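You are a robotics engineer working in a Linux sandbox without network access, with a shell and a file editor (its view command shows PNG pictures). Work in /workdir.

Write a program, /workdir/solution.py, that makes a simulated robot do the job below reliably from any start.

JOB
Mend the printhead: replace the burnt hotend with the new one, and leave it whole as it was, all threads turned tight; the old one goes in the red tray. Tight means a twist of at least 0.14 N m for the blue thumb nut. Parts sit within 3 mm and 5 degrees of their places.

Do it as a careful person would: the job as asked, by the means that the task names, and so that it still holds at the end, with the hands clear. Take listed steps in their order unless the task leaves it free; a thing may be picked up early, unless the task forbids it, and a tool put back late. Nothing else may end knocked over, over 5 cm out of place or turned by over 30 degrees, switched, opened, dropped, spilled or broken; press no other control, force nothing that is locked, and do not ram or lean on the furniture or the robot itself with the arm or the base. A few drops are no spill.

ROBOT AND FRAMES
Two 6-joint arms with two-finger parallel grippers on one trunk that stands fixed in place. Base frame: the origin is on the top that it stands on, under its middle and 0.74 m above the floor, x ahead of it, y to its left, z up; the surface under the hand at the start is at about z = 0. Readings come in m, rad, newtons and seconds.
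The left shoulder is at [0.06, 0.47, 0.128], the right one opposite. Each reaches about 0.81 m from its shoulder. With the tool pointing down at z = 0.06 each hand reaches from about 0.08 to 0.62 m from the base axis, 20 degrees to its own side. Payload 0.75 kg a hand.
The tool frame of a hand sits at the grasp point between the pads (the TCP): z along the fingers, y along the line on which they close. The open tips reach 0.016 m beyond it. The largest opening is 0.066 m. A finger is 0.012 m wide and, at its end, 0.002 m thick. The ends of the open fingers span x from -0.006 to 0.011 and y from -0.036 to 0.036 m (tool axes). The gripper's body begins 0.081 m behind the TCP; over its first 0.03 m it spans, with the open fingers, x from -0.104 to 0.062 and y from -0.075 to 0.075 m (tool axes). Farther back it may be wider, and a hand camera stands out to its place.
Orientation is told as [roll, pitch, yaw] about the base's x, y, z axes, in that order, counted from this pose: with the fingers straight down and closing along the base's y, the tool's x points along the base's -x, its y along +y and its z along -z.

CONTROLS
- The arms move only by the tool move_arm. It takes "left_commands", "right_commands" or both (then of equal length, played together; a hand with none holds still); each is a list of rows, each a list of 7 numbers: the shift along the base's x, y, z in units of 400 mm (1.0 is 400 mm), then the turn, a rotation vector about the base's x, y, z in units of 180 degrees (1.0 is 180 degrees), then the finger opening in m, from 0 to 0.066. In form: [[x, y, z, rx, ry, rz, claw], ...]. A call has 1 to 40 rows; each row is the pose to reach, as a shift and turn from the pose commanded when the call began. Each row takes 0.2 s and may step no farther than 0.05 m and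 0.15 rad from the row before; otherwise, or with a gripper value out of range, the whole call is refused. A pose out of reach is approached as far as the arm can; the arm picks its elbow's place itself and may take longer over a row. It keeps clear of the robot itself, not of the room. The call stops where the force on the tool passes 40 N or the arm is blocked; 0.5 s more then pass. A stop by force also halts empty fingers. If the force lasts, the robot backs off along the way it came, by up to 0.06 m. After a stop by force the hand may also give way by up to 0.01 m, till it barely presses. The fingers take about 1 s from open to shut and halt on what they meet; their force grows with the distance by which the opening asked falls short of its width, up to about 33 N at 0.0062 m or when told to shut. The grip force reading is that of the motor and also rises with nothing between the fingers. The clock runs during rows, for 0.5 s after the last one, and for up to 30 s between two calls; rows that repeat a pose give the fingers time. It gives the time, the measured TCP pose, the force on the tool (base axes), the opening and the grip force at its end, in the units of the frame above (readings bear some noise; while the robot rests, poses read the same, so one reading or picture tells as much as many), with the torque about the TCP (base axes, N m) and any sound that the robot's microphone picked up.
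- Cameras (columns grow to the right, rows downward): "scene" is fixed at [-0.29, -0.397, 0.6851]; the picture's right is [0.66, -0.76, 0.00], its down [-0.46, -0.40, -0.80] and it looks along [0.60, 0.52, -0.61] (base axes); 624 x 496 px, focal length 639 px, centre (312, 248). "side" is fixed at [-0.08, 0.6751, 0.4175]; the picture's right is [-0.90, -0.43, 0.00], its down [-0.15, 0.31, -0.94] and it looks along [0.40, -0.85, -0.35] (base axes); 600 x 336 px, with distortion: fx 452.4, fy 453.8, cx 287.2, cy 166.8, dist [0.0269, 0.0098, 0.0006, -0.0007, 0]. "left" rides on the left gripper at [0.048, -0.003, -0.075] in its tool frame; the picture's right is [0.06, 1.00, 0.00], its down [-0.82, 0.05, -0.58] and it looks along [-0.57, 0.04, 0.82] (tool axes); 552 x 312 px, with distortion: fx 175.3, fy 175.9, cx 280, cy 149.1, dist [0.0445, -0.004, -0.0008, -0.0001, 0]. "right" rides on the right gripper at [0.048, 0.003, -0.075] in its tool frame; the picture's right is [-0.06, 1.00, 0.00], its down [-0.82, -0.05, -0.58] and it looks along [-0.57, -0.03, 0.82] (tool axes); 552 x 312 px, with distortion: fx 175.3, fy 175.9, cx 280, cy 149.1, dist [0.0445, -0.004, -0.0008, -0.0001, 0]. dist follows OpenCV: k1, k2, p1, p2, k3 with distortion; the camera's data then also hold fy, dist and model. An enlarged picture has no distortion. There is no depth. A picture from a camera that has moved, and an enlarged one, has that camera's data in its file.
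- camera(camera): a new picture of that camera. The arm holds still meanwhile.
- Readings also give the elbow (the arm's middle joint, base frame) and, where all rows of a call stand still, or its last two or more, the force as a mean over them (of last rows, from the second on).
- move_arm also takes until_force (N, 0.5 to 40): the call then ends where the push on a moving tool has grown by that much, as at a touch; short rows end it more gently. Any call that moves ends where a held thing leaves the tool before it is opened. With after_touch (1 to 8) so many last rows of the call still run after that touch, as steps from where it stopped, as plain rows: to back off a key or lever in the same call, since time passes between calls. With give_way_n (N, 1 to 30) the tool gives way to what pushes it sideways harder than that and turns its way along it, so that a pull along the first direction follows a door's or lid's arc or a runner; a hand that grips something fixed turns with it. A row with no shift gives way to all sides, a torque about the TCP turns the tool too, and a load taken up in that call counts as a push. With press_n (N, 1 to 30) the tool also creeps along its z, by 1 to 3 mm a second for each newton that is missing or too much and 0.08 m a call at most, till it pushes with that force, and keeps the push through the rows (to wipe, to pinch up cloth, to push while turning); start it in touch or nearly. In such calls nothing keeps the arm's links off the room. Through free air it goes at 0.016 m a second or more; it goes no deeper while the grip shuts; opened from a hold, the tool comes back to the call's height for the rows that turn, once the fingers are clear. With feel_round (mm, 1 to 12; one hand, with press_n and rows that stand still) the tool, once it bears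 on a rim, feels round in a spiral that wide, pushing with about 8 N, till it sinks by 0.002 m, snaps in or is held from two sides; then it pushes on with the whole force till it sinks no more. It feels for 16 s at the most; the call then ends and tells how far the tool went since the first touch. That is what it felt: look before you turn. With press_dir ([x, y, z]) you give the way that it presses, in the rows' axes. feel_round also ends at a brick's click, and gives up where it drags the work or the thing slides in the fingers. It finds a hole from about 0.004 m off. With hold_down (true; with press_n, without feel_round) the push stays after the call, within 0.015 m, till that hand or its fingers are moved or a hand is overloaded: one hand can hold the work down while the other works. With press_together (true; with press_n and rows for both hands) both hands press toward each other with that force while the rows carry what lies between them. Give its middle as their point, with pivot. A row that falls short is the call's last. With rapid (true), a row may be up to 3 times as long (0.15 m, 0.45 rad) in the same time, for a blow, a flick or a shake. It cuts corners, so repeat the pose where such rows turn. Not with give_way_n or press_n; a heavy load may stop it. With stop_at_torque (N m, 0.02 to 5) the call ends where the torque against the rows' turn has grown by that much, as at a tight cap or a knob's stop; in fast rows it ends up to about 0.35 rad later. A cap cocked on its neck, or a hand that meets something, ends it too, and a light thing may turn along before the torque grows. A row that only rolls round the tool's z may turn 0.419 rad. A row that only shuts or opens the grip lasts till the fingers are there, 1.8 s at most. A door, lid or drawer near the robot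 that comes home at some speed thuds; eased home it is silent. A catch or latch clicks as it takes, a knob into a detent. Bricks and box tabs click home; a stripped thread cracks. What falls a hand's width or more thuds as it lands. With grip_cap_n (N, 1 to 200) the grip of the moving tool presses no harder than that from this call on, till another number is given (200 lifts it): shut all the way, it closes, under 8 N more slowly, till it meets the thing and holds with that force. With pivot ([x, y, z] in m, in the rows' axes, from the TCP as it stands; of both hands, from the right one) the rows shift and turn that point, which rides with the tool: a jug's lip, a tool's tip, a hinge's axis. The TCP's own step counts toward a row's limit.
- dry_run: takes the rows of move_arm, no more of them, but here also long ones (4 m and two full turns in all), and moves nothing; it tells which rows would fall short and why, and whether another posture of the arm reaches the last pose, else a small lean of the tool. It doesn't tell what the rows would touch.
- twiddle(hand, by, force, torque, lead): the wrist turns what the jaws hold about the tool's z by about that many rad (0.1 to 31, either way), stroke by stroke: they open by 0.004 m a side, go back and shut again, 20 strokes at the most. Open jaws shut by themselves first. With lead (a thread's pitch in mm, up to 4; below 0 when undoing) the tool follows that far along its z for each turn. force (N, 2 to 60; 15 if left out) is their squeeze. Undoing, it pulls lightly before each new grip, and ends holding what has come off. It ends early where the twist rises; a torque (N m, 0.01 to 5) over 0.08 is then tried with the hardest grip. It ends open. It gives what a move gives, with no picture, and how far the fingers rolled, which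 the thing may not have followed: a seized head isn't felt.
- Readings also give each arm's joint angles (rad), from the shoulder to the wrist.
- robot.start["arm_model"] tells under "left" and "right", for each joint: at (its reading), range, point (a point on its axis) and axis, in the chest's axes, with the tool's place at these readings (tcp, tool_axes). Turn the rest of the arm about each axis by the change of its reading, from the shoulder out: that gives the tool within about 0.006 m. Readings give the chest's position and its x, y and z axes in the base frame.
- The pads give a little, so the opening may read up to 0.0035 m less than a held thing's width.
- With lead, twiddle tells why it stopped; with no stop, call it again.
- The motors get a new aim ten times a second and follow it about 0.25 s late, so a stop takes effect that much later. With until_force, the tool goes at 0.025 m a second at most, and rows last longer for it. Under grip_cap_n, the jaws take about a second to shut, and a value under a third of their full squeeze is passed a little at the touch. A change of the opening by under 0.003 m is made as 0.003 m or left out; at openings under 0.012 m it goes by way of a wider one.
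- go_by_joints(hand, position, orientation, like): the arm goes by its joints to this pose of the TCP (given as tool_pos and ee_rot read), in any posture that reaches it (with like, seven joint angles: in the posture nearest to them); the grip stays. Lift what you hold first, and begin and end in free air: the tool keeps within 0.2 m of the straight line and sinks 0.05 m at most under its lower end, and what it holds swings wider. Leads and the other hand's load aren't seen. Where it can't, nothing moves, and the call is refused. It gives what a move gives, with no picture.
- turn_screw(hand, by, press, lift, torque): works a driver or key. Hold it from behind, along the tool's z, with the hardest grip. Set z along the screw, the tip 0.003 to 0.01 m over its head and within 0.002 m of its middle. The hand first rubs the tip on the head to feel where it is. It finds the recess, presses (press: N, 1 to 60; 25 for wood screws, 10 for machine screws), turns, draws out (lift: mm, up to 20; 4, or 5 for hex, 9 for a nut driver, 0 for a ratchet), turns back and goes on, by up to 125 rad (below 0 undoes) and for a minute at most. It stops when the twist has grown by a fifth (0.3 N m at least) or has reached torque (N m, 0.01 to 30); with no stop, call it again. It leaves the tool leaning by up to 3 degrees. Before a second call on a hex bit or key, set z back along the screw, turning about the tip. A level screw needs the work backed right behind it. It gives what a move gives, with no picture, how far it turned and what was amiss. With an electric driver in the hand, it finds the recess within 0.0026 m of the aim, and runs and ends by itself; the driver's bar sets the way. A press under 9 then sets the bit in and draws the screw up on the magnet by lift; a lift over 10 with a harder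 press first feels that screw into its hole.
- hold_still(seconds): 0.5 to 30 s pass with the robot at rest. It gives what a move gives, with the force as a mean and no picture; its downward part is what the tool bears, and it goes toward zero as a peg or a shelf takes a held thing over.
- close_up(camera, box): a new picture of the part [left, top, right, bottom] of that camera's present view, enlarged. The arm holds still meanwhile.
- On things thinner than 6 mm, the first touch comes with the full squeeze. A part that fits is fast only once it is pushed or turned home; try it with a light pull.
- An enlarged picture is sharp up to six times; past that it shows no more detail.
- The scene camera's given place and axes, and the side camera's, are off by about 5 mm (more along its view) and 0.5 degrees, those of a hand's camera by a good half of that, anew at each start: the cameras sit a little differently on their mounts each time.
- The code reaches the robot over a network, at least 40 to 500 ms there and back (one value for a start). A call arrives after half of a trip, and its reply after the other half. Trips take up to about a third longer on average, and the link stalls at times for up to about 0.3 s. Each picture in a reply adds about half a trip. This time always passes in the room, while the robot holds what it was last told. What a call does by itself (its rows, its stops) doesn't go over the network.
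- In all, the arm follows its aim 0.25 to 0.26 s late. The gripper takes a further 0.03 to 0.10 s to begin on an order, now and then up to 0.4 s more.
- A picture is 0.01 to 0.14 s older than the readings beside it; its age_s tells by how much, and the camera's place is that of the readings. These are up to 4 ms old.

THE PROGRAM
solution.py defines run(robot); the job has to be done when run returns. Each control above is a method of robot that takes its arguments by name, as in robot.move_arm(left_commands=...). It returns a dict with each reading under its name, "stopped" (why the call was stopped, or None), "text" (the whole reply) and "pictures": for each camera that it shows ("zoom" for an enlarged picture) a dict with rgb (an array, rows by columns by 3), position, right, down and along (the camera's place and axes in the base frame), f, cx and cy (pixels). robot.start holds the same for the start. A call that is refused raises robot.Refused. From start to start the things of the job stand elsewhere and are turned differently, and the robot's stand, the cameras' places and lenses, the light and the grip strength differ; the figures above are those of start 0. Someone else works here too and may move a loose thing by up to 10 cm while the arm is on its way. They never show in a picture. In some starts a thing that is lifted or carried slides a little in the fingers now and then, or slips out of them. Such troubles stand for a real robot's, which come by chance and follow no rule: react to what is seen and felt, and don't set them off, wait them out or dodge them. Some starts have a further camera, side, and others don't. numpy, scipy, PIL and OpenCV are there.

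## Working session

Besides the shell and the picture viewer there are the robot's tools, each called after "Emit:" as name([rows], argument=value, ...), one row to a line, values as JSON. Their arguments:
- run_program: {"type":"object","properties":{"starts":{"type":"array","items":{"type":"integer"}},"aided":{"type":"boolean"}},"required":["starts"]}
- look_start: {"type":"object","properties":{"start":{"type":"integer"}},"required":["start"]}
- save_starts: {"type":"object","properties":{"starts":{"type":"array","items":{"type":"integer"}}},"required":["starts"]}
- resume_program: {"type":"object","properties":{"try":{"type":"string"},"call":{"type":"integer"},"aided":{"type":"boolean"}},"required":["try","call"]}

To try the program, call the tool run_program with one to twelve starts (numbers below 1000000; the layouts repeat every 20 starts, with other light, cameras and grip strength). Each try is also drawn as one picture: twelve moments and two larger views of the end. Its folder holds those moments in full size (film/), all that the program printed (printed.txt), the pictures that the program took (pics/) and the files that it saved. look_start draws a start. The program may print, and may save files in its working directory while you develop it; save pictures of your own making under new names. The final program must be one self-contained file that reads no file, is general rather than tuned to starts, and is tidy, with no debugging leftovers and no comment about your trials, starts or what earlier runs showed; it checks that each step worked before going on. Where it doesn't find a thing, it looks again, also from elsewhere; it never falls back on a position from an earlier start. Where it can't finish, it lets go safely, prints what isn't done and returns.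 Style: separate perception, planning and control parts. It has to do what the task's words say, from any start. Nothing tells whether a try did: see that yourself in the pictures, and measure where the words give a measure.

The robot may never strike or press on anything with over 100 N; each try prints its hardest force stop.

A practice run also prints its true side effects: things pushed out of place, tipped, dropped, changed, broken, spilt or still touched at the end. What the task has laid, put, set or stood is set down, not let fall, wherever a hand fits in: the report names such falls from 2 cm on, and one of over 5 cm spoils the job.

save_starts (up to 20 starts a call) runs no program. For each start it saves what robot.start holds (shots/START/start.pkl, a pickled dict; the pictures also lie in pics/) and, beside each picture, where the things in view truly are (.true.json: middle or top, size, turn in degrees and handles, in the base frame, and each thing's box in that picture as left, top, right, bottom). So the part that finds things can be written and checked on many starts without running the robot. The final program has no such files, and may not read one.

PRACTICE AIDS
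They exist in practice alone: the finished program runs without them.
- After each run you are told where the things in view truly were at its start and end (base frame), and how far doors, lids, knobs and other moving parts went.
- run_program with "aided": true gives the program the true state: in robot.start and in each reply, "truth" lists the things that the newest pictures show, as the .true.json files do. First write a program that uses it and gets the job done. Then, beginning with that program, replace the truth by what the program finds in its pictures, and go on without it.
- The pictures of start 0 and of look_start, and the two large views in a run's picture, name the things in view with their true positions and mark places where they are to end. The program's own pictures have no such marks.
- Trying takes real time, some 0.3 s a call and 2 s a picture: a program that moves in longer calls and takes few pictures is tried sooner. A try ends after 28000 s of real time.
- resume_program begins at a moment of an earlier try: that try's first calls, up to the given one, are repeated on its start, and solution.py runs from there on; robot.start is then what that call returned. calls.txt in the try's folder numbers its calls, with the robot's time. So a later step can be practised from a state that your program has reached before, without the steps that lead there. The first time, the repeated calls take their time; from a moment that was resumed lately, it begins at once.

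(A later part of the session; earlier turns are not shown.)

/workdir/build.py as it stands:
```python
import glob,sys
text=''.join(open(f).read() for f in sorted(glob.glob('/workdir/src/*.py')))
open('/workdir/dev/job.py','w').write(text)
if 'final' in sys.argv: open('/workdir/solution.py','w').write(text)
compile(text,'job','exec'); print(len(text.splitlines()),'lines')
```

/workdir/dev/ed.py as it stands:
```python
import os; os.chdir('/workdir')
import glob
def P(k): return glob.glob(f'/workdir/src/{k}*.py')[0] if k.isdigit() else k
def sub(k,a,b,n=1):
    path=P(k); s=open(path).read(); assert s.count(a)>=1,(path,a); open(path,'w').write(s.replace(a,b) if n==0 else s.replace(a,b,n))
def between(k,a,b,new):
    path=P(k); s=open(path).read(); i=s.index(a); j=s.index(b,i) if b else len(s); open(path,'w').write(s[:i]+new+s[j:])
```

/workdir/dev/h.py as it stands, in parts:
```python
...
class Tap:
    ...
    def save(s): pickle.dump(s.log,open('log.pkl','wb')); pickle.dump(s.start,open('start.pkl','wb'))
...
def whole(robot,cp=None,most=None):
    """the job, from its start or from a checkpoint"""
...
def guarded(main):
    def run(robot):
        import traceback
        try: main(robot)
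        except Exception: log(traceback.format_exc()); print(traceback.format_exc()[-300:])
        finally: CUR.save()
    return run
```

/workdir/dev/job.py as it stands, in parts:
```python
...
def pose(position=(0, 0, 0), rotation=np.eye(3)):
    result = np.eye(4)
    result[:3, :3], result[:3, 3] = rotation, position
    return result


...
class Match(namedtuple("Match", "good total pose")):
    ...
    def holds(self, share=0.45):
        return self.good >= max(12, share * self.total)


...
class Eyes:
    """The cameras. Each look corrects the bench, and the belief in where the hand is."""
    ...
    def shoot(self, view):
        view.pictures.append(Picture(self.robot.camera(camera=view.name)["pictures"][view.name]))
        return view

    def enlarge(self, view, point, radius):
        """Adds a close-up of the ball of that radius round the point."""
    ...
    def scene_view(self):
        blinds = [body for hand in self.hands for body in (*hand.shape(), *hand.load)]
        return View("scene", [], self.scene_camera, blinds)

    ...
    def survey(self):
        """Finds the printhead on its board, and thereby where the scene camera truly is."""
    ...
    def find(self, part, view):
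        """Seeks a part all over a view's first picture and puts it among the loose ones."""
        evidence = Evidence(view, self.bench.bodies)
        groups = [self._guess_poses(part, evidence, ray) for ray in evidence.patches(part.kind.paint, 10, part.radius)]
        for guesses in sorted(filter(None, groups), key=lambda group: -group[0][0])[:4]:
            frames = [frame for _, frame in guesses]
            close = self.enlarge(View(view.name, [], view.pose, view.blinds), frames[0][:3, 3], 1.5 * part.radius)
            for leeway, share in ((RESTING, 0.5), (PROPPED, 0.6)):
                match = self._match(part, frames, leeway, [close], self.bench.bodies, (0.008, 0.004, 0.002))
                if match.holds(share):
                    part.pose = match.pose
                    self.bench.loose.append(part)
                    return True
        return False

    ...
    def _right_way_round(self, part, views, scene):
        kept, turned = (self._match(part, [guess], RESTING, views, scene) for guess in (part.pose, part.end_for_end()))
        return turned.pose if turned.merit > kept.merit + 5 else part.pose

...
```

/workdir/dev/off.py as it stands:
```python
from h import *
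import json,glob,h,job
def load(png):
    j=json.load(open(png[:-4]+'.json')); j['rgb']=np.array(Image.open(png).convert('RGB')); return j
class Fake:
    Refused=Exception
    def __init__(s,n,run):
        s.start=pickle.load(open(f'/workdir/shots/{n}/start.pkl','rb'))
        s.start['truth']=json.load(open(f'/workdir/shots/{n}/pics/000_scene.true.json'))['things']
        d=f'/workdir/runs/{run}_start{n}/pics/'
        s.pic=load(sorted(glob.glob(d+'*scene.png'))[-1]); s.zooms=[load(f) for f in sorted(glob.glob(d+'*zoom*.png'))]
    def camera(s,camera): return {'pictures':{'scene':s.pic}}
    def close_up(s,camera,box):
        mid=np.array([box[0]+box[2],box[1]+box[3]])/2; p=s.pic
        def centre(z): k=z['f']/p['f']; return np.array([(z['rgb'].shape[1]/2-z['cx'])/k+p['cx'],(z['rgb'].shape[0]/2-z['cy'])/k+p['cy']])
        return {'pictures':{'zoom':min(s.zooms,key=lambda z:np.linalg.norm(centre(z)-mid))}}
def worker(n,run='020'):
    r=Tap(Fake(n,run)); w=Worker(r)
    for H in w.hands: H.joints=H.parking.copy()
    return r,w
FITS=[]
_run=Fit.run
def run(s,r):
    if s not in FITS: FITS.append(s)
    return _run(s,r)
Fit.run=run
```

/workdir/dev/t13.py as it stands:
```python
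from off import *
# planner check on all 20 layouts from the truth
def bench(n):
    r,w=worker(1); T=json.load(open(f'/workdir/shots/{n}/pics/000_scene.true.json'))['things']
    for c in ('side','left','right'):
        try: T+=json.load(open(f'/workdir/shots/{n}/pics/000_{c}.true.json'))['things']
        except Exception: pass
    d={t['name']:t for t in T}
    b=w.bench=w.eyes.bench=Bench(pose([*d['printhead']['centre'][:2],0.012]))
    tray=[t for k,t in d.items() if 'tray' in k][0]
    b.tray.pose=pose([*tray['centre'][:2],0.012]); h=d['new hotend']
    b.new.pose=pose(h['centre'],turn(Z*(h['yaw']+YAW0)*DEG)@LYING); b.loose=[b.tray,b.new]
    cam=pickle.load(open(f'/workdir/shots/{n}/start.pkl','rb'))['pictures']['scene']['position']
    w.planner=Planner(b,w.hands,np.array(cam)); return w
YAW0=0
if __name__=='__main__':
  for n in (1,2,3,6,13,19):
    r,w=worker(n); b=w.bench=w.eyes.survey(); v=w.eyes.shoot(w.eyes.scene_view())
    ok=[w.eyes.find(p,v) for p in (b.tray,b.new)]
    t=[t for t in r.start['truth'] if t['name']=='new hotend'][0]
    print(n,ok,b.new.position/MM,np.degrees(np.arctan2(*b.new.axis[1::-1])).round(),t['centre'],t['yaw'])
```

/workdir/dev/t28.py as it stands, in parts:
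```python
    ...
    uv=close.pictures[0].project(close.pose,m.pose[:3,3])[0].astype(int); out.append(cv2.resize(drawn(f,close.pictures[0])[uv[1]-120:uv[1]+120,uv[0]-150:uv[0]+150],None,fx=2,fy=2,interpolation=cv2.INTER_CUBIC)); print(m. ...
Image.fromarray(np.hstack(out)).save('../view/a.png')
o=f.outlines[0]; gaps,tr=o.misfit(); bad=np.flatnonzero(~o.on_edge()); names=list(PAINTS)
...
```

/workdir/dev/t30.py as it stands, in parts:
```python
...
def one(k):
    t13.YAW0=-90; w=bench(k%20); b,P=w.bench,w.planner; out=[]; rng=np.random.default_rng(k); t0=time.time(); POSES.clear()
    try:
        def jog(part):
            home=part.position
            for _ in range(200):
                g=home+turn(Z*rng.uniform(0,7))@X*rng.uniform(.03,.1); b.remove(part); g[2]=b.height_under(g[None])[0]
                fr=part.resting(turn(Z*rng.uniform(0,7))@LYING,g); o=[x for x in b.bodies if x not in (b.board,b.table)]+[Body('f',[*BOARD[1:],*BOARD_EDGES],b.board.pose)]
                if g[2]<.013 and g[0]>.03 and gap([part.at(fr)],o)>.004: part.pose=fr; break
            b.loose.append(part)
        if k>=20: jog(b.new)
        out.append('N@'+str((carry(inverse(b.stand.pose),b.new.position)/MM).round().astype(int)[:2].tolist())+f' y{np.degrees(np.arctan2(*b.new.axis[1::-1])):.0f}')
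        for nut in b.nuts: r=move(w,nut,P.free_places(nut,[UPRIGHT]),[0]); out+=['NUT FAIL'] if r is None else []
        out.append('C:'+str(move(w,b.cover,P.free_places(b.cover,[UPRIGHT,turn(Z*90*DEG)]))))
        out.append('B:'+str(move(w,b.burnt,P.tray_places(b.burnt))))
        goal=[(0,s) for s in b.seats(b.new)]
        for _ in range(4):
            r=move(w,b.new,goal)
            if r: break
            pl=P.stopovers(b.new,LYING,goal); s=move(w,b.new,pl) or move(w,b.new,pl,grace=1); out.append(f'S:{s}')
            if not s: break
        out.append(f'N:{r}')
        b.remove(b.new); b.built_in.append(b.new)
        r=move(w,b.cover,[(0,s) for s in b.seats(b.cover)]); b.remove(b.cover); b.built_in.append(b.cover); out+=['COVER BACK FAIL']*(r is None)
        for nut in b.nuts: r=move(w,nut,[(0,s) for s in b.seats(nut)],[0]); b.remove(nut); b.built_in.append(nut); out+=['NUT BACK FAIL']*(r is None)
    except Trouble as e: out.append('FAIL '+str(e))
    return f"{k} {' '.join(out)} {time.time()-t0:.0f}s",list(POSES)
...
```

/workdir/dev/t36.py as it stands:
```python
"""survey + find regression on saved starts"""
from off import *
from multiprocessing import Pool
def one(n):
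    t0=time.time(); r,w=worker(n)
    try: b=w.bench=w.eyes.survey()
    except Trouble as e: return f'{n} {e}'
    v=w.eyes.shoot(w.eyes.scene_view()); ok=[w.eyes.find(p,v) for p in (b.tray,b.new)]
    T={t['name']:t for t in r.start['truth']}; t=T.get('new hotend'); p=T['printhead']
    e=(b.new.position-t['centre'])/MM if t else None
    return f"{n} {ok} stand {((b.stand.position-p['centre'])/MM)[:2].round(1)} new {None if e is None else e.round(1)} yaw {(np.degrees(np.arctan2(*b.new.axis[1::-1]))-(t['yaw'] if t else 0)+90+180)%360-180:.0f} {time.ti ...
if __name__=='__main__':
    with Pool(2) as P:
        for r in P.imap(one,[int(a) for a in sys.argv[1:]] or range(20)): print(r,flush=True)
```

```bash
cd /workdir/dev; export OMP_NUM_THREADS=1 OPENBLAS_NUM_THREADS=1; cat > t37.py <<'E'
from off import *
for n in (19,1,13,2,3,6):
    r,w=worker(n); b=w.bench=w.eyes.survey(); E=w.eyes; v=E.shoot(E.scene_view()); E.find(b.tray,v)
    _m=Eyes._match
    def m(self,part,guesses,leeway,views,scene,*a):
        ms=[_m(self,part,[g],leeway,views,scene,*a) for g in guesses]
        print(n,[(x.good,x.total,round(np.degrees(np.arctan2(x.pose[1,2],x.pose[0,2])))) for x in ms]); return max(ms,key=lambda x:x.merit)
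    Eyes._match=m
    E.find(b.new,v); close=E.enlarge(E.scene_view(),b.new.position,.05)
    E._right_way_round(b.new,[close],b.bodies); Eyes._match=_m
    t=[t for t in r.start['truth'] if t['name']=='new hotend'][0]; print('truth',t['yaw']-90)
    if n==19: Image.fromarray(close.pictures[0].rgb).save('../view/a.png')
E
python3 t37.py
```

```text
19 [(74, 75, 125), (74, 75, 126), (74, 75, 125)]
19 [(74, 75, 126)]
19 [(50, 74, -55)]
truth -54.0
1 [(95, 104, 28)]
1 [(97, 104, 28)]
1 [(66, 110, -152)]
truth 29.0
13 [(31, 37, -101), (23, 31, -136), (31, 37, -101)]
13 [(31, 37, -100)]
13 [(48, 48, 80)]
truth -100.0
2 [(121, 128, -76), (121, 128, -76), (121, 128, -75)]
2 [(121, 128, -76)]
2 [(74, 102, 104)]
truth -73.0
3 [(103, 104, 29), (105, 105, 29), (103, 104, 30)]
3 [(105, 105, 30)]
3 [(72, 109, -151)]
truth 31.0
6 [(82, 84, 175), (82, 84, 174), (43, 80, -177)]
6 [(80, 84, 175)]
6 [(56, 78, -5)]
truth -188.0
```

View /workdir/view/a.png

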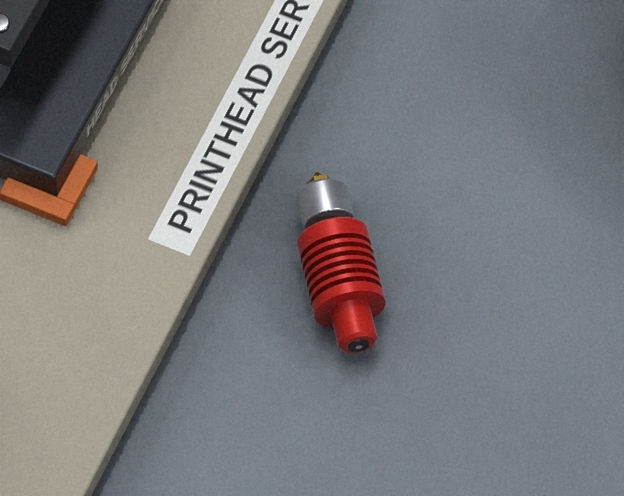

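```bash
cd /workdir/dev; export OMP_NUM_THREADS=1 OPENBLAS_NUM_THREADS=1; python3 - <<'E'
from ed import *
sub('50','''                if match.holds(share):
                    part.pose = match.pose
                    self.bench.loose.append(part)''','''                if match.holds(share):
                    part.pose = match.pose
                    part.pose = self._right_way_round(part, [close], self.bench.bodies)
                    self.bench.loose.append(part)''')
E
cd ..; python3 build.py; cd dev; python3 t36.py 13 19 1 2; sed -i 's/t13.YAW0=-90;/t13.YAW0=90 if k in (13,19) else -90;/' t30.py; python3 t30.py 13 14 & python3 t30.py 19 20; wait
```

```text
1935 lines
13 [True, True] stand [5.3 1. ] new [ 5.7  1.9 -0.1] yaw 180 6s
19 [True, True] stand [ -1.9 -10.4] new [ -1.7 -10.   -0.1] yaw 179 7s
1 [True, True] stand [ 7.9 -0.7] new [ 8.  -0.8 -0.1] yaw -1 8s
2 [True, True] stand [ -4.1 -10.2] new [-3.5 -9.5 -2.1] yaw -3 7s
13 N@[-207, 211] y80 C:l2.4 B:r6.0 N:l8.5 31s
19 N@[-131, 47] y126 C:l3.4 B:r5.2 S:l20.9 N:l6.0 57s
```

```bash
cd /workdir; cp -r src src_030; cat > solution.py <<'E'
import sys; sys.path.insert(0,'/workdir/dev')
from h import *
run=guarded(lambda robot: whole(robot,most=18))
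E
```

```text
(no output)
```

Emit:
run_program(starts=[3,4,5,12,13,8,9,10], aided=true)

```text
start 3: the program ran to its end; ended at 1104 s after 795 calls; force stops 0; side effects: none; picture: runs/030_start3/film.png
truly, at the start (base frame, m): new hotend middle [0.18, 0.147, 0.023], turned 121.0 degrees; orange fan cover middle [0.235, -0.03, 0.087], turned -90.0 degrees; blue thumb nut middle [0.235, 0.008, 0.108], turned -90.0 degrees; blue thumb nut middle [0.235, -0.068, 0.108], turned -90.0 degrees; burnt hotend middle [0.235, -0.03, 0.074], turned -90.0 degrees; head scrap top [0.22, -0.235, 0.016], turned -90.0 degrees; leaflet middle [0.506, 0.024, 0.133], turned -88.0 degrees; red tray middle [0.22, -0.235, 0.024], turned -90.0 degrees; printhead middle [0.235, -0.03, 0.06], turned -90.0 degrees; printhead kit board middle [0.25, -0.03, 0.019], turned -90.0 degrees; blue cloth middle [0.264, 0.415, 0.023], its own corners [[0.187, 0.438, 0.001], [0.194, 0.326, 0.007], [0.341, 0.449, 0.001], [0.248, 0.476, 0.018]], 21% lying open
truly, at the end (base frame, m): new hotend middle [0.235, -0.031, 0.074], turned 4.0 degrees; orange fan cover middle [0.236, -0.031, 0.087], turned -90.0 degrees; blue thumb nut middle [0.236, 0.008, 0.108], turned 100.0 degrees; blue thumb nut middle [0.235, -0.068, 0.108], turned -113.0 degrees; burnt hotend middle [0.225, -0.234, 0.027], turned 0.0 degrees; head scrap top [0.22, -0.235, 0.016], turned -90.0 degrees; blue cloth middle [0.264, 0.415, 0.023], its own corners [[0.187, 0.438, 0.001], [0.194, 0.326, 0.007], [0.341, 0.449, 0.001], [0.248, 0.476, 0.018]], 21% lying open; red tray middle [0.22, -0.235, 0.024], turned -90.0 degrees; printhead middle [0.235, -0.03, 0.06], turned -90.0 degrees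; printhead kit board middle [0.25, -0.03, 0.019], turned -90.0 degrees
The hotend is replaced, the cover is on and both nuts are tight.

start 4: the program ran to its end; ended at 1163 s after 866 calls; force stops 0; side effects: none; picture: runs/030_start4/film.png
truly, at the start (base frame, m): new hotend middle [0.22, 0.076, 0.023], turned -7.0 degrees; orange fan cover middle [0.285, -0.03, 0.087], turned -90.0 degrees; blue thumb nut middle [0.285, 0.008, 0.108], turned -90.0 degrees; blue thumb nut middle [0.285, -0.068, 0.108], turned -90.0 degrees; burnt hotend middle [0.285, -0.03, 0.074], turned -90.0 degrees; head scrap top [0.27, -0.235, 0.016], turned -90.0 degrees; printhead middle [0.285, -0.03, 0.06], turned -90.0 degrees; red tray middle [0.27, -0.235, 0.024], turned -90.0 degrees; printhead kit board middle [0.3, -0.03, 0.019], turned -90.0 degrees; leaflet middle [0.574, -0.145, 0.133], turned -88.0 degrees; blue cloth middle [0.314, 0.415, 0.023], its own corners [[0.237, 0.438, 0.001], [0.244, 0.326, 0.007], [0.391, 0.449, 0.001], [0.298, 0.476, 0.018]], 21% lying open
truly, at the end (base frame, m): new hotend middle [0.286, -0.03, 0.074], turned -32.0 degrees; orange fan cover middle [0.286, -0.03, 0.087], turned -90.0 degrees; blue thumb nut middle [0.286, 0.008, 0.108], turned 101.0 degrees; blue thumb nut middle [0.286, -0.068, 0.108], turned -75.0 degrees; burnt hotend middle [0.269, -0.234, 0.027], turned 1.0 degrees; head scrap top [0.27, -0.235, 0.016], turned -90.0 degrees; blue cloth middle [0.314, 0.415, 0.023], its own corners [[0.237, 0.438, 0.001], [0.244, 0.326, 0.007], [0.391, 0.449, 0.001], [0.298, 0.476, 0.018]], 21% lying open; red tray middle [0.27, -0.235, 0.024], turned -90.0 degrees; printhead middle [0.286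, -0.03, 0.06], turned -90.0 degrees
Trouble: the fan cover does not go home.
The hotend is replaced, the cover is on and both nuts are tight.

start 5: the program ran to its end; ended at 922 s after 616 calls; force stops 0; side effects: none; picture: runs/030_start5/film.png
truly, at the start (base frame, m): new hotend middle [0.221, 0.197, 0.023], turned -46.0 degrees; orange fan cover middle [0.235, 0.07, 0.087], turned -90.0 degrees; blue thumb nut middle [0.235, 0.108, 0.108], turned -90.0 degrees; blue thumb nut middle [0.235, 0.032, 0.108], turned -90.0 degrees; burnt hotend middle [0.235, 0.07, 0.074], turned -90.0 degrees; head scrap top [0.22, -0.135, 0.016], turned -90.0 degrees; printhead middle [0.235, 0.07, 0.06], turned -90.0 degrees; red tray middle [0.22, -0.135, 0.024], turned -90.0 degrees; printhead kit board middle [0.25, 0.07, 0.019], turned -90.0 degrees; leaflet middle [0.515, 0.052, 0.133], turned -99.0 degrees; blue cloth middle [0.264, 0.515, 0.023], its own corners [[0.187, 0.539, 0.001], [0.194, 0.426, 0.007], [0.341, 0.549, 0.001], [0.248, 0.576, 0.018]], 21% lying open
truly, at the end (base frame, m): new hotend middle [0.278, 0.166, 0.023], turned 77.0 degrees; orange fan cover middle [0.302, 0.297, 0.027], turned -90.0 degrees; blue thumb nut middle [0.325, 0.105, 0.019], turned -148.0 degrees; blue thumb nut middle [0.325, 0.057, 0.019], turned 152.0 degrees; burnt hotend middle [0.219, -0.139, 0.027], turned -89.0 degrees; head scrap top [0.22, -0.135, 0.016], turned -90.0 degrees; blue cloth middle [0.264, 0.515, 0.023], its own corners [[0.187, 0.539, 0.001], [0.194, 0.426, 0.007], [0.341, 0.549, 0.001], [0.248, 0.576, 0.018]], 21% lying open; red tray middle [0.22, -0.135, 0.024], turned -90.0 degrees; printhead middle [0.235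, 0.071, 0.06], turned -90.0 degrees; printhead kit board middle [0.25, 0.07, 0.019], turned -90.0 degrees
Trouble: the new hotend is not where it was expected.
Trouble: the arm stopped: stopped in row 6 (left hand): the held thing left the tool; the commanded pose is now the measured one.
Trouble: the new hotend is not where it was expected.
Trouble: the new hotend is not where it was expected.
Trouble: the new hotend is not where it was expected.
Trouble: the new hotend is not where it was expected.
Trouble: the new hotend is not where it was expected.
Trouble: the new hotend is not where it was expected.
Trouble: the new hotend is not where it was expected.
Trouble: the new hotend is not where it was expected.
Trouble: the new hotend is not where it was expected.
Trouble: the new hotend is not where it was expected.
Trouble: the new hotend is not where it was expected.
Trouble: the new hotend is not where it was expected.
Not done: fit the new hotend; fit the fan cover; screw a thumb nut tight; screw a thumb nut tight

start 12: the program ran to its end; ended at 981 s after 771 calls; force stops 0; side effects: none; picture: runs/030_start12/film.png
truly, at the start (base frame, m): new hotend middle [0.148, 0.193, 0.011], turned 84.0 degrees; orange fan cover middle [0.285, 0.02, 0.087], turned -90.0 degrees; blue thumb nut middle [0.285, 0.058, 0.108], turned -90.0 degrees; blue thumb nut middle [0.285, -0.018, 0.108], turned -90.0 degrees; burnt hotend middle [0.285, 0.02, 0.074], turned -90.0 degrees; head scrap top [0.27, -0.185, 0.016], turned -90.0 degrees; printhead middle [0.285, 0.02, 0.06], turned -90.0 degrees; printhead kit board middle [0.3, 0.02, 0.019], turned -90.0 degrees; red tray middle [0.27, -0.185, 0.024], turned -90.0 degrees; leaflet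 middle [0.603, -0.045, 0.133], turned -88.0 degrees; blue cloth middle [0.314, 0.465, 0.023], its own corners [[0.237, 0.488, 0.001], [0.244, 0.376, 0.007], [0.391, 0.499, 0.001], [0.298, 0.526, 0.018]], 21% lying open
truly, at the end (base frame, m): new hotend middle [0.285, 0.019, 0.074], turned -117.0 degrees; orange fan cover middle [0.285, 0.019, 0.087], turned -90.0 degrees; blue thumb nut middle [0.285, 0.057, 0.108], turned -101.0 degrees; blue thumb nut middle [0.285, -0.019, 0.108], turned 100.0 degrees; burnt hotend middle [0.27, -0.183, 0.027], turned 0.0 degrees; head scrap top [0.27, -0.185, 0.016], turned -90.0 degrees; blue cloth middle [0.314, 0.464, 0.023], its own corners [[0.237, 0.488, 0.001], [0.244, 0.376, 0.008], [0.391, 0.499, 0.001], [0.298, 0.526, 0.017]], 20% lying open; red tray middle [0.27, -0.185, 0.024], turned -90.0 degrees; printhead middle [0.285, 0.019, 0.06], turned -90.0 degrees
The hotend is replaced, the cover is on and both nuts are tight.

start 13: the program ran to its end; ended at 1083 s after 786 calls; force stops 0; side effects: none; picture: runs/030_start13/film.png
truly, at the start (base frame, m): new hotend middle [0.028, 0.231, 0.011], turned -10.0 degrees; orange fan cover middle [0.235, 0.02, 0.087], turned -90.0 degrees; blue thumb nut middle [0.235, 0.058, 0.108], turned -90.0 degrees; blue thumb nut middle [0.235, -0.018, 0.108], turned -90.0 degrees; burnt hotend middle [0.235, 0.02, 0.074], turned -90.0 degrees; head scrap top [0.22, -0.185, 0.016], turned -90.0 degrees; printhead middle [0.235, 0.02, 0.06], turned -90.0 degrees; leaflet middle [0.53, 0.011, 0.133], turned -95.0 degrees; red tray middle [0.22, -0.185, 0.024], turned -90.0 degrees; printhead kit board middle [0.25, 0.02, 0.019], turned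 -90.0 degrees; blue cloth middle [0.264, 0.465, 0.023], its own corners [[0.187, 0.489, 0.001], [0.194, 0.376, 0.007], [0.341, 0.499, 0.001], [0.248, 0.526, 0.018]], 21% lying open
truly, at the end (base frame, m): new hotend middle [0.236, 0.02, 0.074], turned 102.0 degrees; orange fan cover middle [0.235, 0.02, 0.087], turned -90.0 degrees; blue thumb nut middle [0.235, 0.058, 0.108], turned -61.0 degrees; blue thumb nut middle [0.235, -0.018, 0.108], turned 100.0 degrees; burnt hotend middle [0.22, -0.185, 0.027], turned -90.0 degrees; head scrap top [0.22, -0.185, 0.016], turned -90.0 degrees; blue cloth middle [0.264, 0.465, 0.023], its own corners [[0.187, 0.489, 0.001], [0.194, 0.376, 0.007], [0.341, 0.499, 0.001], [0.248, 0.526, 0.018]], 21% lying open; red tray middle [0.22, -0.185, 0.024], turned -90.0 degrees; printhead middle [0.235, 0.02, 0.06], turned -90.0 degrees; printhead kit board middle [0.25, 0.02, 0.019], turned -90.0 degrees
The hotend is replaced, the cover is on and both nuts are tight.

start 8: the program ran to its end; ended at 980 s after 771 calls; force stops 0; side effects: none; picture: runs/030_start8/film.png
truly, at the start (base frame, m): new hotend middle [0.207, 0.157, 0.023], turned 95.0 degrees; orange fan cover middle [0.285, -0.03, 0.087], turned -90.0 degrees; blue thumb nut middle [0.285, 0.008, 0.108], turned -90.0 degrees; blue thumb nut middle [0.285, -0.068, 0.108], turned -90.0 degrees; burnt hotend middle [0.285, -0.03, 0.074], turned -90.0 degrees; head scrap top [0.27, -0.235, 0.016], turned -90.0 degrees; red tray middle [0.27, -0.235, 0.024], turned -90.0 degrees; printhead middle [0.285, -0.03, 0.06], turned -90.0 degrees; printhead kit board middle [0.3, -0.03, 0.019], turned -90.0 degrees; leaflet middle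 [0.581, -0.029, 0.133], turned -83.0 degrees; blue cloth middle [0.314, 0.415, 0.023], its own corners [[0.237, 0.438, 0.001], [0.244, 0.326, 0.007], [0.391, 0.449, 0.001], [0.298, 0.476, 0.018]], 21% lying open
truly, at the end (base frame, m): new hotend middle [0.286, -0.031, 0.074], turned 4.0 degrees; orange fan cover middle [0.286, -0.031, 0.087], turned -90.0 degrees; blue thumb nut middle [0.286, 0.007, 0.108], turned 101.0 degrees; blue thumb nut middle [0.285, -0.069, 0.108], turned -97.0 degrees; burnt hotend middle [0.271, -0.235, 0.027], turned 0.0 degrees; head scrap top [0.27, -0.235, 0.016], turned -90.0 degrees; blue cloth middle [0.314, 0.415, 0.023], its own corners [[0.237, 0.438, 0.001], [0.244, 0.326, 0.007], [0.391, 0.449, 0.001], [0.298, 0.476, 0.018]], 21% lying open; red tray middle [0.27, -0.235, 0.024], turned -90.0 degrees; printhead middle [0.285, -0.031, 0.06], turned -90.0 degrees
The hotend is replaced, the cover is on and both nuts are tight.

start 9: the program ran to its end; ended at 899 s after 789 calls; force stops 0; side effects: none; picture: runs/030_start9/film.png
truly, at the start (base frame, m): new hotend middle [0.146, 0.18, 0.023], turned 122.0 degrees; orange fan cover middle [0.235, 0.07, 0.087], turned -90.0 degrees; blue thumb nut middle [0.235, 0.108, 0.108], turned -90.0 degrees; blue thumb nut middle [0.235, 0.032, 0.108], turned -90.0 degrees; burnt hotend middle [0.235, 0.07, 0.074], turned -90.0 degrees; head scrap top [0.22, -0.135, 0.016], turned -90.0 degrees; leaflet middle [0.525, 0.011, 0.133], turned -86.0 degrees; red tray middle [0.22, -0.135, 0.024], turned -90.0 degrees; printhead middle [0.235, 0.07, 0.06], turned -90.0 degrees; printhead kit board middle [0.25, 0.07, 0.019], turned -90.0 degrees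; blue cloth middle [0.264, 0.515, 0.023], its own corners [[0.187, 0.538, 0.001], [0.194, 0.426, 0.007], [0.341, 0.549, 0.001], [0.248, 0.576, 0.018]], 21% lying open
truly, at the end (base frame, m): new hotend middle [0.235, 0.069, 0.074], turned 4.0 degrees; orange fan cover middle [0.235, 0.069, 0.087], turned -90.0 degrees; blue thumb nut middle [0.235, 0.031, 0.108], turned 129.0 degrees; blue thumb nut middle [0.235, 0.107, 0.108], turned 105.0 degrees; burnt hotend middle [0.219, -0.141, 0.027], turned -90.0 degrees; head scrap top [0.22, -0.135, 0.016], turned -90.0 degrees; blue cloth middle [0.264, 0.515, 0.023], its own corners [[0.187, 0.538, 0.001], [0.194, 0.426, 0.007], [0.341, 0.549, 0.001], [0.248, 0.576, 0.018]], 21% lying open; red tray middle [0.22, -0.135, 0.024], turned -90.0 degrees; printhead middle [0.235, 0.069, 0.06], turned -90.0 degrees; printhead kit board middle [0.25, 0.07, 0.019], turned -90.0 degrees
The hotend is replaced, the cover is on and both nuts are tight.

start 10: the program ran to its end; ended at 1466 s after 972 calls; force stops 0; side effects: none; picture: runs/030_start10/film.png
truly, at the start (base frame, m): new hotend middle [0.224, 0.173, 0.023], turned -128.0 degrees; orange fan cover middle [0.285, 0.02, 0.087], turned -90.0 degrees; blue thumb nut middle [0.285, 0.058, 0.108], turned -90.0 degrees; blue thumb nut middle [0.285, -0.018, 0.108], turned -90.0 degrees; burnt hotend middle [0.285, 0.02, 0.074], turned -90.0 degrees; head scrap top [0.27, -0.185, 0.016], turned -90.0 degrees; printhead middle [0.285, 0.02, 0.06], turned -90.0 degrees; red tray middle [0.27, -0.185, 0.024], turned -90.0 degrees; printhead kit board middle [0.3, 0.02, 0.019], turned -90.0 degrees; leaflet middle [0.557, -0.043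, 0.133], turned -93.0 degrees
truly, at the end (base frame, m): new hotend middle [0.285, 0.021, 0.074], turned 3.0 degrees; orange fan cover middle [0.286, 0.021, 0.087], turned -90.0 degrees; blue thumb nut middle [0.286, 0.059, 0.108], turned 105.0 degrees; blue thumb nut middle [0.285, -0.017, 0.108], turned -52.0 degrees; burnt hotend middle [0.27, -0.184, 0.027], turned 0.0 degrees; head scrap top [0.27, -0.185, 0.016], turned -90.0 degrees; blue cloth middle [0.314, 0.465, 0.023], its own corners [[0.237, 0.489, 0.001], [0.244, 0.376, 0.007], [0.391, 0.499, 0.001], [0.298, 0.526, 0.018]], 21% lying open; red tray middle [0.27, -0.185, 0.024], turned -90.0 degrees; printhead middle [0.285, 0.021, 0.06], turned -90.0 degrees
Trouble: the new hotend is not where it was expected.
Trouble: the fingers did not close on the new hotend.
Trouble: the fingers did not close on the new hotend.
Trouble: the fingers did not close on the new hotend.
Trouble: the fingers did not close on the new hotend.
Trouble: the fingers did not close on the new hotend.
Trouble: the fingers did not close on the new hotend.
Trouble: the new hotend slid in the fingers.
Trouble: the fan cover does not go home.
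Trouble: the thumb nut slid in the fingers.
Not done: the last check
```

```bash
cd /workdir; cat dev/lg.sh; grep -n -E "==|TROUBLE|<reach>|<find|<gone|SOUND" runs/030_start5/log.txt | cut -c1-150 | head -60
```

```text
#!/bin/bash
# lg.sh run from to : compact log
awk -v a=${2:-0} -v b=${3:-99999} '($1+0>=a && $1+0<=b && $1 ~ /^[0-9]+$/) || /^[A-Za-z.]*(Error|Trouble|Refused)/ || /line [0-9]+, in/' /workdir/runs/$1/log.txt | sed -E 's/ +/ /g; s/\[ /[/g; s/ cpu [0-9.]+//; s/ ?57\.[0-9]\]/]/; s/look //; s/bench //; s/thumb //; s/, /\//g; s/File "[^"]*"//' | cut -c1-190
1:   6     4 <find> tray scene True [ 228.1 -129.9   12. ] [ 0.  -0.  57.3] cpu 1.5
2:   6     4 <find_seated> new hotend False cpu 0.0
3:   8     4 <find> new hotend scene True [231.2 202.3  22.9] [-41.2 -39.8   0. ] cpu 1.5
4:   8     4 == put_aside thumb nut
5:   8     4 <reach> left thumb nut lean 0 wrist az 86 cam up open 34
29: 150   207 == put_aside thumb nut
30: 150   207 <reach> left thumb nut lean 0 wrist az -96 cam down open 34
49: 257   358 == put_aside fan cover
50: 257   358 <reach> left fan cover lean 15 wrist az 90 cam up open 66
58: 296   414 == scrap burnt hotend
59: 296   414 <reach> right burnt hotend lean 55 wrist az -90 cam up open 36
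68: 341   483 == build_in new hotend
69: 341   483 <reach> left new hotend lean 10 wrist az 14 cam up open 48
77: 382   562 <reach> left new hotend lean 35 wrist az -1 cam down open 36
78: 386   573 TROUBLE the new hotend is not where it was expected
81: 395   583 <gone> new hotend
82: 396   583 <find_seated> new hotend False cpu 0.1
83: 398   583 <find> new hotend scene True [307.5 178.4  22.9] [57.3 -2.2 -0. ] cpu 3.4
84: 398   583 == build_in new hotend
85: 398   583 <reach> left new hotend lean 10 wrist az -2 cam down open 36
93: 437   662 <reach> left new hotend lean 35 wrist az -0 cam down open 36
97: 454   688 TROUBLE the arm stopped: stopped in row 6 (left hand): the held thing left the tool; the commanded pose is now the measured one
99: 466   699 <find_seated> new hotend False cpu 0.1
100: 468   699 <find> new hotend scene True [292.1 156.4  25.6] [ -1.   55.6 -13.7] cpu 2.3
101: 468   699 == build_in new hotend
102: 468   699 <reach> left new hotend lean 49 wrist az 106 cam down open 45
103: 472   712 TROUBLE the new hotend is not where it was expected
106: 481   720 == build_in new hotend
107: 481   720 <reach> left new hotend lean 49 wrist az 105 cam down open 45
108: 485   731 TROUBLE the new hotend is not where it was expected
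111: 494   739 == build_in new hotend
112: 494   739 <reach> left new hotend lean 49 wrist az 106 cam down open 45
113: 498   749 TROUBLE the new hotend is not where it was expected
116: 507   757 == build_in new hotend
117: 507   757 <reach> left new hotend lean 49 wrist az 107 cam down open 45
118: 511   768 TROUBLE the new hotend is not where it was expected
121: 520   776 == build_in new hotend
122: 520   776 <reach> left new hotend lean 49 wrist az 107 cam down open 45
123: 524   786 TROUBLE the new hotend is not where it was expected
126: 533   794 == build_in new hotend
127: 533   794 <reach> left new hotend lean 49 wrist az 107 cam down open 45
128: 537   805 TROUBLE the new hotend is not where it was expected
131: 546   812 == build_in new hotend
132: 546   812 <reach> left new hotend lean 49 wrist az 107 cam down open 45
133: 550   823 TROUBLE the new hotend is not where it was expected
136: 559   831 == build_in new hotend
137: 559   831 <reach> left new hotend lean 49 wrist az 107 cam down open 45
138: 563   842 TROUBLE the new hotend is not where it was expected
141: 572   849 == build_in new hotend
142: 572   849 <reach> left new hotend lean 49 wrist az 107 cam down open 45
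143: 576   860 TROUBLE the new hotend is not where it was expected
146: 585   868 == build_in new hotend
147: 585   868 <reach> left new hotend lean 49 wrist az 107 cam down open 45
148: 589   878 TROUBLE the new hotend is not where it was expected
151: 598   886 == build_in new hotend
152: 598   886 <reach> left new hotend lean 49 wrist az 107 cam down open 45
153: 602   896 TROUBLE the new hotend is not where it was expected
156: 611   904 == build_in new hotend
157: 611   904 <reach> left new hotend lean 49 wrist az 108 cam down open 45
158: 615   914 TROUBLE the new hotend is not where it was expected
```

```bash
cd /workdir; grep -n -E "==|TROUBLE|<reach>|<find|<gone|SOUND" runs/030_start10/log.txt | cut -c1-150 | head -90
```

```text
1:   6     4 <find> tray scene True [ 272.2 -187.6   12. ] [ 0.  -0.  57.3] cpu 1.5
2:   6     4 <find_seated> new hotend False cpu 0.0
3:   8     4 <find> new hotend scene True [225.1 171.   22.9] [-45.7  34.5   0. ] cpu 2.0
4:   8     4 == put_aside thumb nut
5:   8     4 <reach> right thumb nut lean 0 wrist az -98 cam up open 34
23: 110   184 == put_aside thumb nut
24: 110   184 <reach> left thumb nut lean 0 wrist az 118 cam up open 34
42: 212   358 == put_aside fan cover
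43: 212   358 <reach> left fan cover lean 15 wrist az 90 cam up open 66
51: 251   423 == scrap burnt hotend
52: 251   423 <reach> right burnt hotend lean 45 wrist az -75 cam down open 36
60: 290   487 == build_in new hotend
61: 290   487 <reach> left new hotend lean 35 wrist az 142 cam down open 36
62: 294   496 TROUBLE the new hotend is not where it was expected
65: 299   503 <gone> new hotend
66: 304   503 <find_seated> new hotend False cpu 0.1
67: 306   503 <find> new hotend scene True [252.1 121.3  22.9] [-44.5  36.1   0. ] cpu 2.6
68: 306   503 == build_in new hotend
69: 306   503 <reach> left new hotend lean 35 wrist az 96 cam down open 63
72: 317   532 TROUBLE the fingers did not close on the new hotend
74: 326   538 == build_in new hotend
75: 326   538 <reach> left new hotend lean 34 wrist az 84 cam down open 63
78: 337   562 TROUBLE the fingers did not close on the new hotend
80: 346   569 == build_in new hotend
81: 346   569 <reach> left new hotend lean 34 wrist az 76 cam down open 63
84: 358   595 TROUBLE the fingers did not close on the new hotend
86: 367   602 == build_in new hotend
87: 367   602 <reach> left new hotend lean 34 wrist az 67 cam down open 63
90: 379   628 TROUBLE the fingers did not close on the new hotend
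92: 388   636 == build_in new hotend
93: 388   636 <reach> left new hotend lean 34 wrist az 59 cam down open 63
96: 400   663 TROUBLE the fingers did not close on the new hotend
98: 409   670 == build_in new hotend
99: 409   670 <reach> left new hotend lean 34 wrist az 54 cam down open 63
102: 420   697 TROUBLE the fingers did not close on the new hotend
104: 429   704 == build_in new hotend
105: 429   704 <reach> left new hotend lean 35 wrist az 55 cam down open 54
110: 447   756 TROUBLE the new hotend slid in the fingers
113: 459   771 == build_in new hotend
124: 509   834 == build_in fan cover
125: 509   834 <reach> left fan cover lean 15 wrist az 88 cam up open 66
138: 570   916 TROUBLE the fan cover does not go home
141: 582   926 == build_in fan cover
149: 617   967 == screw_on thumb nut
150: 617   967 <reach> right thumb nut lean 1 wrist az 164 cam up open 34
156: 640  1007 TROUBLE the thumb nut slid in the fingers
159: 652  1016 == screw_on thumb nut
181: 828  1266 == screw_on thumb nut
182: 828  1266 <reach> left thumb nut lean 0 wrist az 75 cam down open 34
```

```bash
cd /workdir; dev/lg.sh 030_start5 341 495; echo; dev/lg.sh 030_start10 290 510
```

```text
 341 483 == build_in new hotend
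 341 483 <reach> left new hotend lean 10 wrist az 14 cam up open 48
 345 514 l (277/348) corr 5.8 | new hotend [(115/124)/(83/83)] at [-11. 124.2 10.8] z[-41. -40. 0.4] T[-12 124 11] y-46 t90 tool [11.6 -16.2 56.1] w47.6
 349 518 l (257/296) corr 0.6 | new hotend [(136/144)/(83/83)] at [-11.1 124.1 10.8] z[-41.1 -40. 0.7] T[-12 124 11] y-46 t90 tool [18.6 -9.2 18.5] w47.6
 356 525 l (323/381) corr 0.7 | new hotend [(119/125)/(83/83)] at [-21.5 131.9 29.6] z[-55.5 -14.4 0.6] T[-22 131 30] y-76 t90 tool [26.6 0.1 16.7] w14.6
 361 539 l (436/539) corr 3.4 | new hotend [(110/129)/(54/54)] at [-4.1 111. 62.5] z[57.3 0.2 -0.1] T[-5 110 63] y89 t91 tool [26.6 -0. 16.7] w14.6
 366 545 l (268/343) corr 0.6 | new hotend [(117/129)/(45/45)] at [-4. 108. 16.5] z[57.3 0.2 0.1] T[-5 107 17] y89 t91 tool [26.5 0. 16.8] w14.6
 370 548 l (258/318) corr 0.5 | new hotend [(123/131)/(38/38)] at [-3.8 107. 10.3] z[57.3 -0.5 1. ] T[-5 106 11] y89 t90 tool [26.6 0. 16.6] w14.6
 375 553 l (352/434) corr 0.4 | new hotend [(125/133)/(74/76)] at [-3.7 106.6 10.6] z[57.3 -1.1 0.2] T[-5 106 11] y89 t90 tool [22.4 1.4 49.8] w28.6
 382 562 <reach> left new hotend lean 35 wrist az -1 cam down open 36
 386 573 TROUBLE the new hotend is not where it was expected
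 386 573 l (388/445) corr 2.6 | new hotend [(0/110)/(0/87)] at [-4. 106.7 10.6] z[57.3 -1.1 0.2] T[62 103 11] y88 t90 tool [17.8 2.1 49.1] w35.6
 389 583 <recover>
 395 583 <gone> new hotend
 396 583 <find_seated> new hotend False
 398 583 <find> new hotend scene True [307.5 178.4 22.9] [57.3 -2.2 -0. ]
 398 583 == build_in new hotend
 398 583 <reach> left new hotend lean 10 wrist az -2 cam down open 36
 402 625 l (147/153) corr 1.4 | new hotend [(105/112)/(68/70)] at [62.8 103.1 11.2] z[57.3 -2. 0. ] T[62 103 11] y88 t90 tool [0.7 -0.6 48.9] w35.6
 406 629 l (105/110) corr 0.3 | new hotend [(117/117)/(36/38)] at [62.9 103.1 11.2] z[57.3 -1.9 -0.4] T[62 103 11] y88 t90 tool [-7.9 0.7 15.1] w35.6
 412 634 l (124/124) corr 0.8 | new hotend [(76/76)/(33/33)] at [61.8 104.6 28. ] z[57.3 -1.5 -0.5] T[61 104 28] y89 t90 tool [-7.1 0.1 11.9] w20.5
 416 639 l (273/312) corr 2.0 | new hotend [(76/76)/(42/42)] at [19.5 109. 62.4] z[57.3 0.3 0.1] T[19 109 62] y90 t90 tool [-7.1 0.1 11.9] w20.5
 421 644 l (200/220) corr 0.7 | new hotend [(76/76)/(40/41)] at [20. 108.5 17.7] z[57.3 -0. -0.1] T[19 108 18] y90 t90 tool [-7.2 0.1 12.1] w20.5
 425 647 l (182/193) corr 0.5 | new hotend [(78/78)/(35/36)] at [19.1 108.5 10.9] z[57.3 0. 0.3] T[18 108 11] y90 t90 tool [-7.1 0.2 12. ] w20.5
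 430 652 l (252/274) corr 0.3 | new hotend [(110/114)/(65/65)] at [19.1 104.2 11.1] z[57.3 0.1 -0.1] T[18 104 11] y90 t90 tool [1.4 5.4 44.5] w34.6
 437 662 <reach> left new hotend lean 35 wrist az -0 cam down open 36
 441 673 l (394/437) corr 1.5 | new hotend [(114/114)/(66/66)] at [19.1 104.1 11.1] z[57.3 0.1 -0. ] T[18 104 11] y90 t90 tool [17.4 0.5 49. ] w34.6
 445 677 l (205/217) corr 0.9 | new hotend [(113/114)/(54/54)] at [18.9 104.2 11.1] z[57.3 0.2 -0. ] T[18 104 11] y90 t90 tool [-3.5 -0.3 18.7] w34.6
 453 684 l (259/302) corr 0.9 | new hotend [(58/58)/(50/50)] at [20. 102.1 30.8] z[57.3 0.1 0.2] T[19 102 31] y90 t90 tool [-6.2 0.1 16.7] w20.3
 454 688 TROUBLE the arm stopped: stopped in row 6 (left hand): the held thing left the tool; the commanded pose is now the measured one
 460 699 <recover>
 466 699 <find_seated> new hotend False
 468 699 <find> new hotend scene True [292.1 156.4 25.6] [-1. 55.6 -13.7]
 468 699 == build_in new hotend
 468 699 <reach> left new hotend lean 49 wrist az 106 cam down open 45
 472 712 TROUBLE the new hotend is not where it was expected
 472 712 l (247/278) corr 9.4 | new hotend [(0/116)/(16/22)] at [47.3 81. 14. ] z[-1.3 55.6 -13.7] T[43 95 11] y77 t90 tool [23.1 -5.2 49.2] w45.0
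 475 720 <recover>
 481 720 == build_in new hotend
 481 720 <reach> left new hotend lean 49 wrist az 105 cam down open 45
 485 731 TROUBLE the new hotend is not where it was expected
 485 731 l (242/289) corr 0.7 | new hotend [(3/123)/(18/22)] at [47.7 81.1 14. ] z[-0.7 55.6 -13.7] T[43 95 11] y77 t90 tool [23.9 -4.7 43.2] w45.0
 488 739 <recover>
 494 739 == build_in new hotend
 494 739 <reach> left new hotend lean 49 wrist az 106 cam down open 45

 290 487 == build_in new hotend
 290 487 <reach> left new hotend lean 35 wrist az 142 cam down open 36
 294 496 TROUBLE the new hotend is not where it was expected
 294 496 l (247/287) corr 2.1 | new hotend [(0/109)/(0/19)] at [-60.3 154.5 10.9] z[-44.9 35.5 -0. ] T[-34 103 11] y-129 t90 tool [16.4 1.1 50.8] w35.5
 297 503 <recover>
 299 503 <gone> new hotend
 304 503 <find_seated> new hotend False
 306 503 <find> new hotend scene True [252.1 121.3 22.9] [-44.5 36.1 0. ]
 306 503 == build_in new hotend
 306 503 <reach> left new hotend lean 35 wrist az 96 cam down open 63
 310 520 l (361/435) corr 2.0 | new hotend [(122/122)/(17/17)] at [-34.2 103.5 10.7] z[-44.5 36.1 -0.4] T[-34 103 11] y-129 t90 tool [18.9 4.1 47.9] w62.5
 314 525 l (391/491) corr 1.1 | new hotend [(130/133)/(0/0)] at [-34.2 103.7 10.9] z[-43.1 37.7 1. ] T[-34 103 11] y-129 t90 tool [0.4 6.6 17.3] w62.5
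 317 532 TROUBLE the fingers did not close on the new hotend
 320 538 <recover>
 326 538 == build_in new hotend
 326 538 <reach> left new hotend lean 34 wrist az 84 cam down open 63
 330 551 l (366/409) corr 1.1 | new hotend [(121/125)/(23/23)] at [-38.9 105.4 10.4] z[-35.7 44.8 -0. ] T[-38 106 11] y-142 t90 tool [20.7 9.1 48.5] w63.3
 334 556 l (383/470) corr 0.9 | new hotend [(114/115)/(0/0)] at [-39. 106.2 10.8] z[-34.4 45.8 0.6] T[-38 106 11] y-142 t90 tool [-0.1 6.4 16.8] w63.3
 337 562 TROUBLE the fingers did not close on the new hotend
 340 569 <recover>
 346 569 == build_in new hotend
 346 569 <reach> left new hotend lean 34 wrist az 76 cam down open 63
 350 582 l (324/382) corr 0.6 | new hotend [(118/122)/(29/29)] at [-43.1 107.8 10.4] z[-29.6 49.1 -0.2] T[-43 108 11] y-149 t90 tool [21.6 7.2 49.2] w63.0
 354 587 l (375/456) corr 0.8 | new hotend [(97/98)/(0/0)] at [-43.1 108.4 10.8] z[-28.1 49.9 0.7] T[-43 108 11] y-149 t90 tool [-0.3 6.4 17.3] w63.0
 358 595 TROUBLE the fingers did not close on the new hotend
 361 602 <recover>
 367 602 == build_in new hotend
 367 602 <reach> left new hotend lean 34 wrist az 67 cam down open 63
 371 616 l (279/327) corr 0.6 | new hotend [(122/125)/(25/25)] at [-46.8 110.4 10.3] z[-20.7 53.4 0.1] T[-46 110 11] y-159 t90 tool [18.4 9.4 47.9] w62.8
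 375 621 l (397/423) corr 0.5 | new hotend [(93/94)/(11/11)] at [-46.9 110.2 10.6] z[-19.3 53.9 1. ] T[-46 110 11] y-159 t90 tool [0.2 7.1 17.1] w62.8
 379 628 TROUBLE the fingers did not close on the new hotend
 382 636 <recover>
 388 636 == build_in new hotend
 388 636 <reach> left new hotend lean 34 wrist az 59 cam down open 63
 392 651 l (266/314) corr 0.8 | new hotend [(98/99)/(42/42)] at [-50.5 113.3 10.5] z[-13.8 55.6 -0.2] T[-50 113 11] y-166 t90 tool [15.2 10. 47.2] w63.1
 396 655 l (408/430) corr 0.8 | new hotend [(86/87)/(27/28)] at [-50.5 113.5 10.6] z[-12.1 56. 1. ] T[-50 113 11] y-166 t90 tool [-1.8 5.7 18.2] w63.1
 400 663 TROUBLE the fingers did not close on the new hotend
 403 670 <recover>
 409 670 == build_in new hotend
 409 670 <reach> left new hotend lean 34 wrist az 54 cam down open 63
 413 686 l (266/307) corr 0.5 | new hotend [(84/85)/(45/46)] at [-52.6 116.8 10.4] z[-8. 56.7 0.1] T[-52 117 11] y-172 t90 tool [18.2 11.6 46.4] w63.4
 417 690 l (324/348) corr 0.7 | new hotend [(78/79)/(35/36)] at [-52.9 116.7 10.5] z[-7.8 56.8 0.3] T[-52 117 11] y-172 t90 tool [-1.1 7.3 16. ] w63.4
 420 697 TROUBLE the fingers did not close on the new hotend
 423 704 <recover>
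 429 704 == build_in new hotend
 429 704 <reach> left new hotend lean 35 wrist az 55 cam down open 54
 433 719 l (261/292) corr 0.8 | new hotend [(83/84)/(57/58)] at [-55. 121.3 10.4] z[5.3 57.1 0.2] T[-55 121 11] y175 t90 tool [18.6 5.3 45.9] w53.9
 437 724 l (274/302) corr 0.8 | new hotend [(60/60)/(37/38)] at [-55.3 121.1 10.5] z[4.7 57.1 -0.4] T[-55 121 11] y175 t90 tool [-1.5 6.3 17.8] w53.9
 443 730 l (179/195) corr 0.8 | new hotend [(29/66)/(25/36)] at [-62. 125.6 29.2] z[32.9 46.9 -1.9] T[-65 120 29] y148 t90 tool [-6.2 0.1 13.1] w20.6
 447 756 l (126/132) corr 3.7 | new hotend [(55/70)/(36/49)] at [-145.6 209.3 48.9] z[28.5 49.6 3.1] T[-143 209 49] y153 t88 tool [-11.7 -0.1 17.5] w20.6
 447 756 TROUBLE the new hotend slid in the fingers
 451 765 l (219/268) corr 0.5 | new hotend [(38/46)/(46/52)] at [-146.5 211.8 133.4] z[28.8 49.4 3.1] T[-145 212 134] y153 t87 tool [-11.7 -0.1 17.5] w20.6
 453 765 <recover>
 459 771 == build_in new hotend
 463 783 l (238/240) corr 10.4 | new hotend [(62/76)/(0/0)] at [8.4 3.9 115.9] z[-0.2 -0.7] T[8 4 116] y3 t3 tool [-11.9 -0.1 17.7] w20.6
 467 788 l (298/312) corr 0.7 | new hotend [(64/79)/(3/3)] at [2.5 1. 97.4] z[0.1 0.5] T[2 1 97] y3 t3 tool [-11.5 -0. 17.4] w20.6
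 471 792 l (328/357) corr 0.2 | new hotend [(66/75)/(3/3)] at [1.6 0.3 87.7] z[0.2 0.] T[1 0 87] y4 t3 tool [-11.6 -0.1 17.5] w20.6
 478 799 l (318/341) corr 0.6 | new hotend [(67/75)/(4/4)] at [-0.7 -0.4 88.2] z[0.3 0.3] T[-1 0 88] y3 t3 tool [-11.6 -0. 17.4] w20.6
 482 803 l (329/364) corr 0.6 | new hotend [(69/77)/(4/4)] at [-1.2 -0.2 80.2] z[0.3 0.3] T[-2 0 79] y3 t3 tool [-11.6 -0.1 17.3] w20.6
 486 808 l (336/390) corr 0.2 | new hotend [(67/77)/(5/5)] at [1.8 0.7 70.1] z[-0.1 0.1] T[1 1 69] y3 t2 tool [-11.6 -0. 17.3] w20.6
 490 811 l (326/384) corr 0.8 | new hotend [(68/81)/(6/7)] at [0.6 0.3 70.8] z[0.3 0.6] T[0 0 70] y3 t3 tool [-11.4 -0.1 17.2] w20.6
 494 816 l (343/405) corr 0.2 | new hotend [(38/47)/(7/7)] at [0.8 -0.1 63.3] z[-0.2 0.2] T[0 0 63] y4 t2 tool [-11.5 -0.1 17.4] w20.6
 498 820 l (345/405) corr 0.2 | new hotend [(35/42)/(9/11)] at [0.8 -0.4 63.1] z[-0.3 0.1] T[0 0 63] y4 t2 tool [-11.7 -0.1 17.6] w20.6
 503 826 l (355/397) corr 0.2 | new hotend [(57/64)/(1/2)] at [0.3 -0.3 63.2] z[-0.6 0.2] T[0 0 62] y4 t0 tool [-36.9 -1.2 36. ] w34.5
 509 834 == build_in fan cover
 509 834 <reach> left fan cover lean 15 wrist az 88 cam up open 66
```

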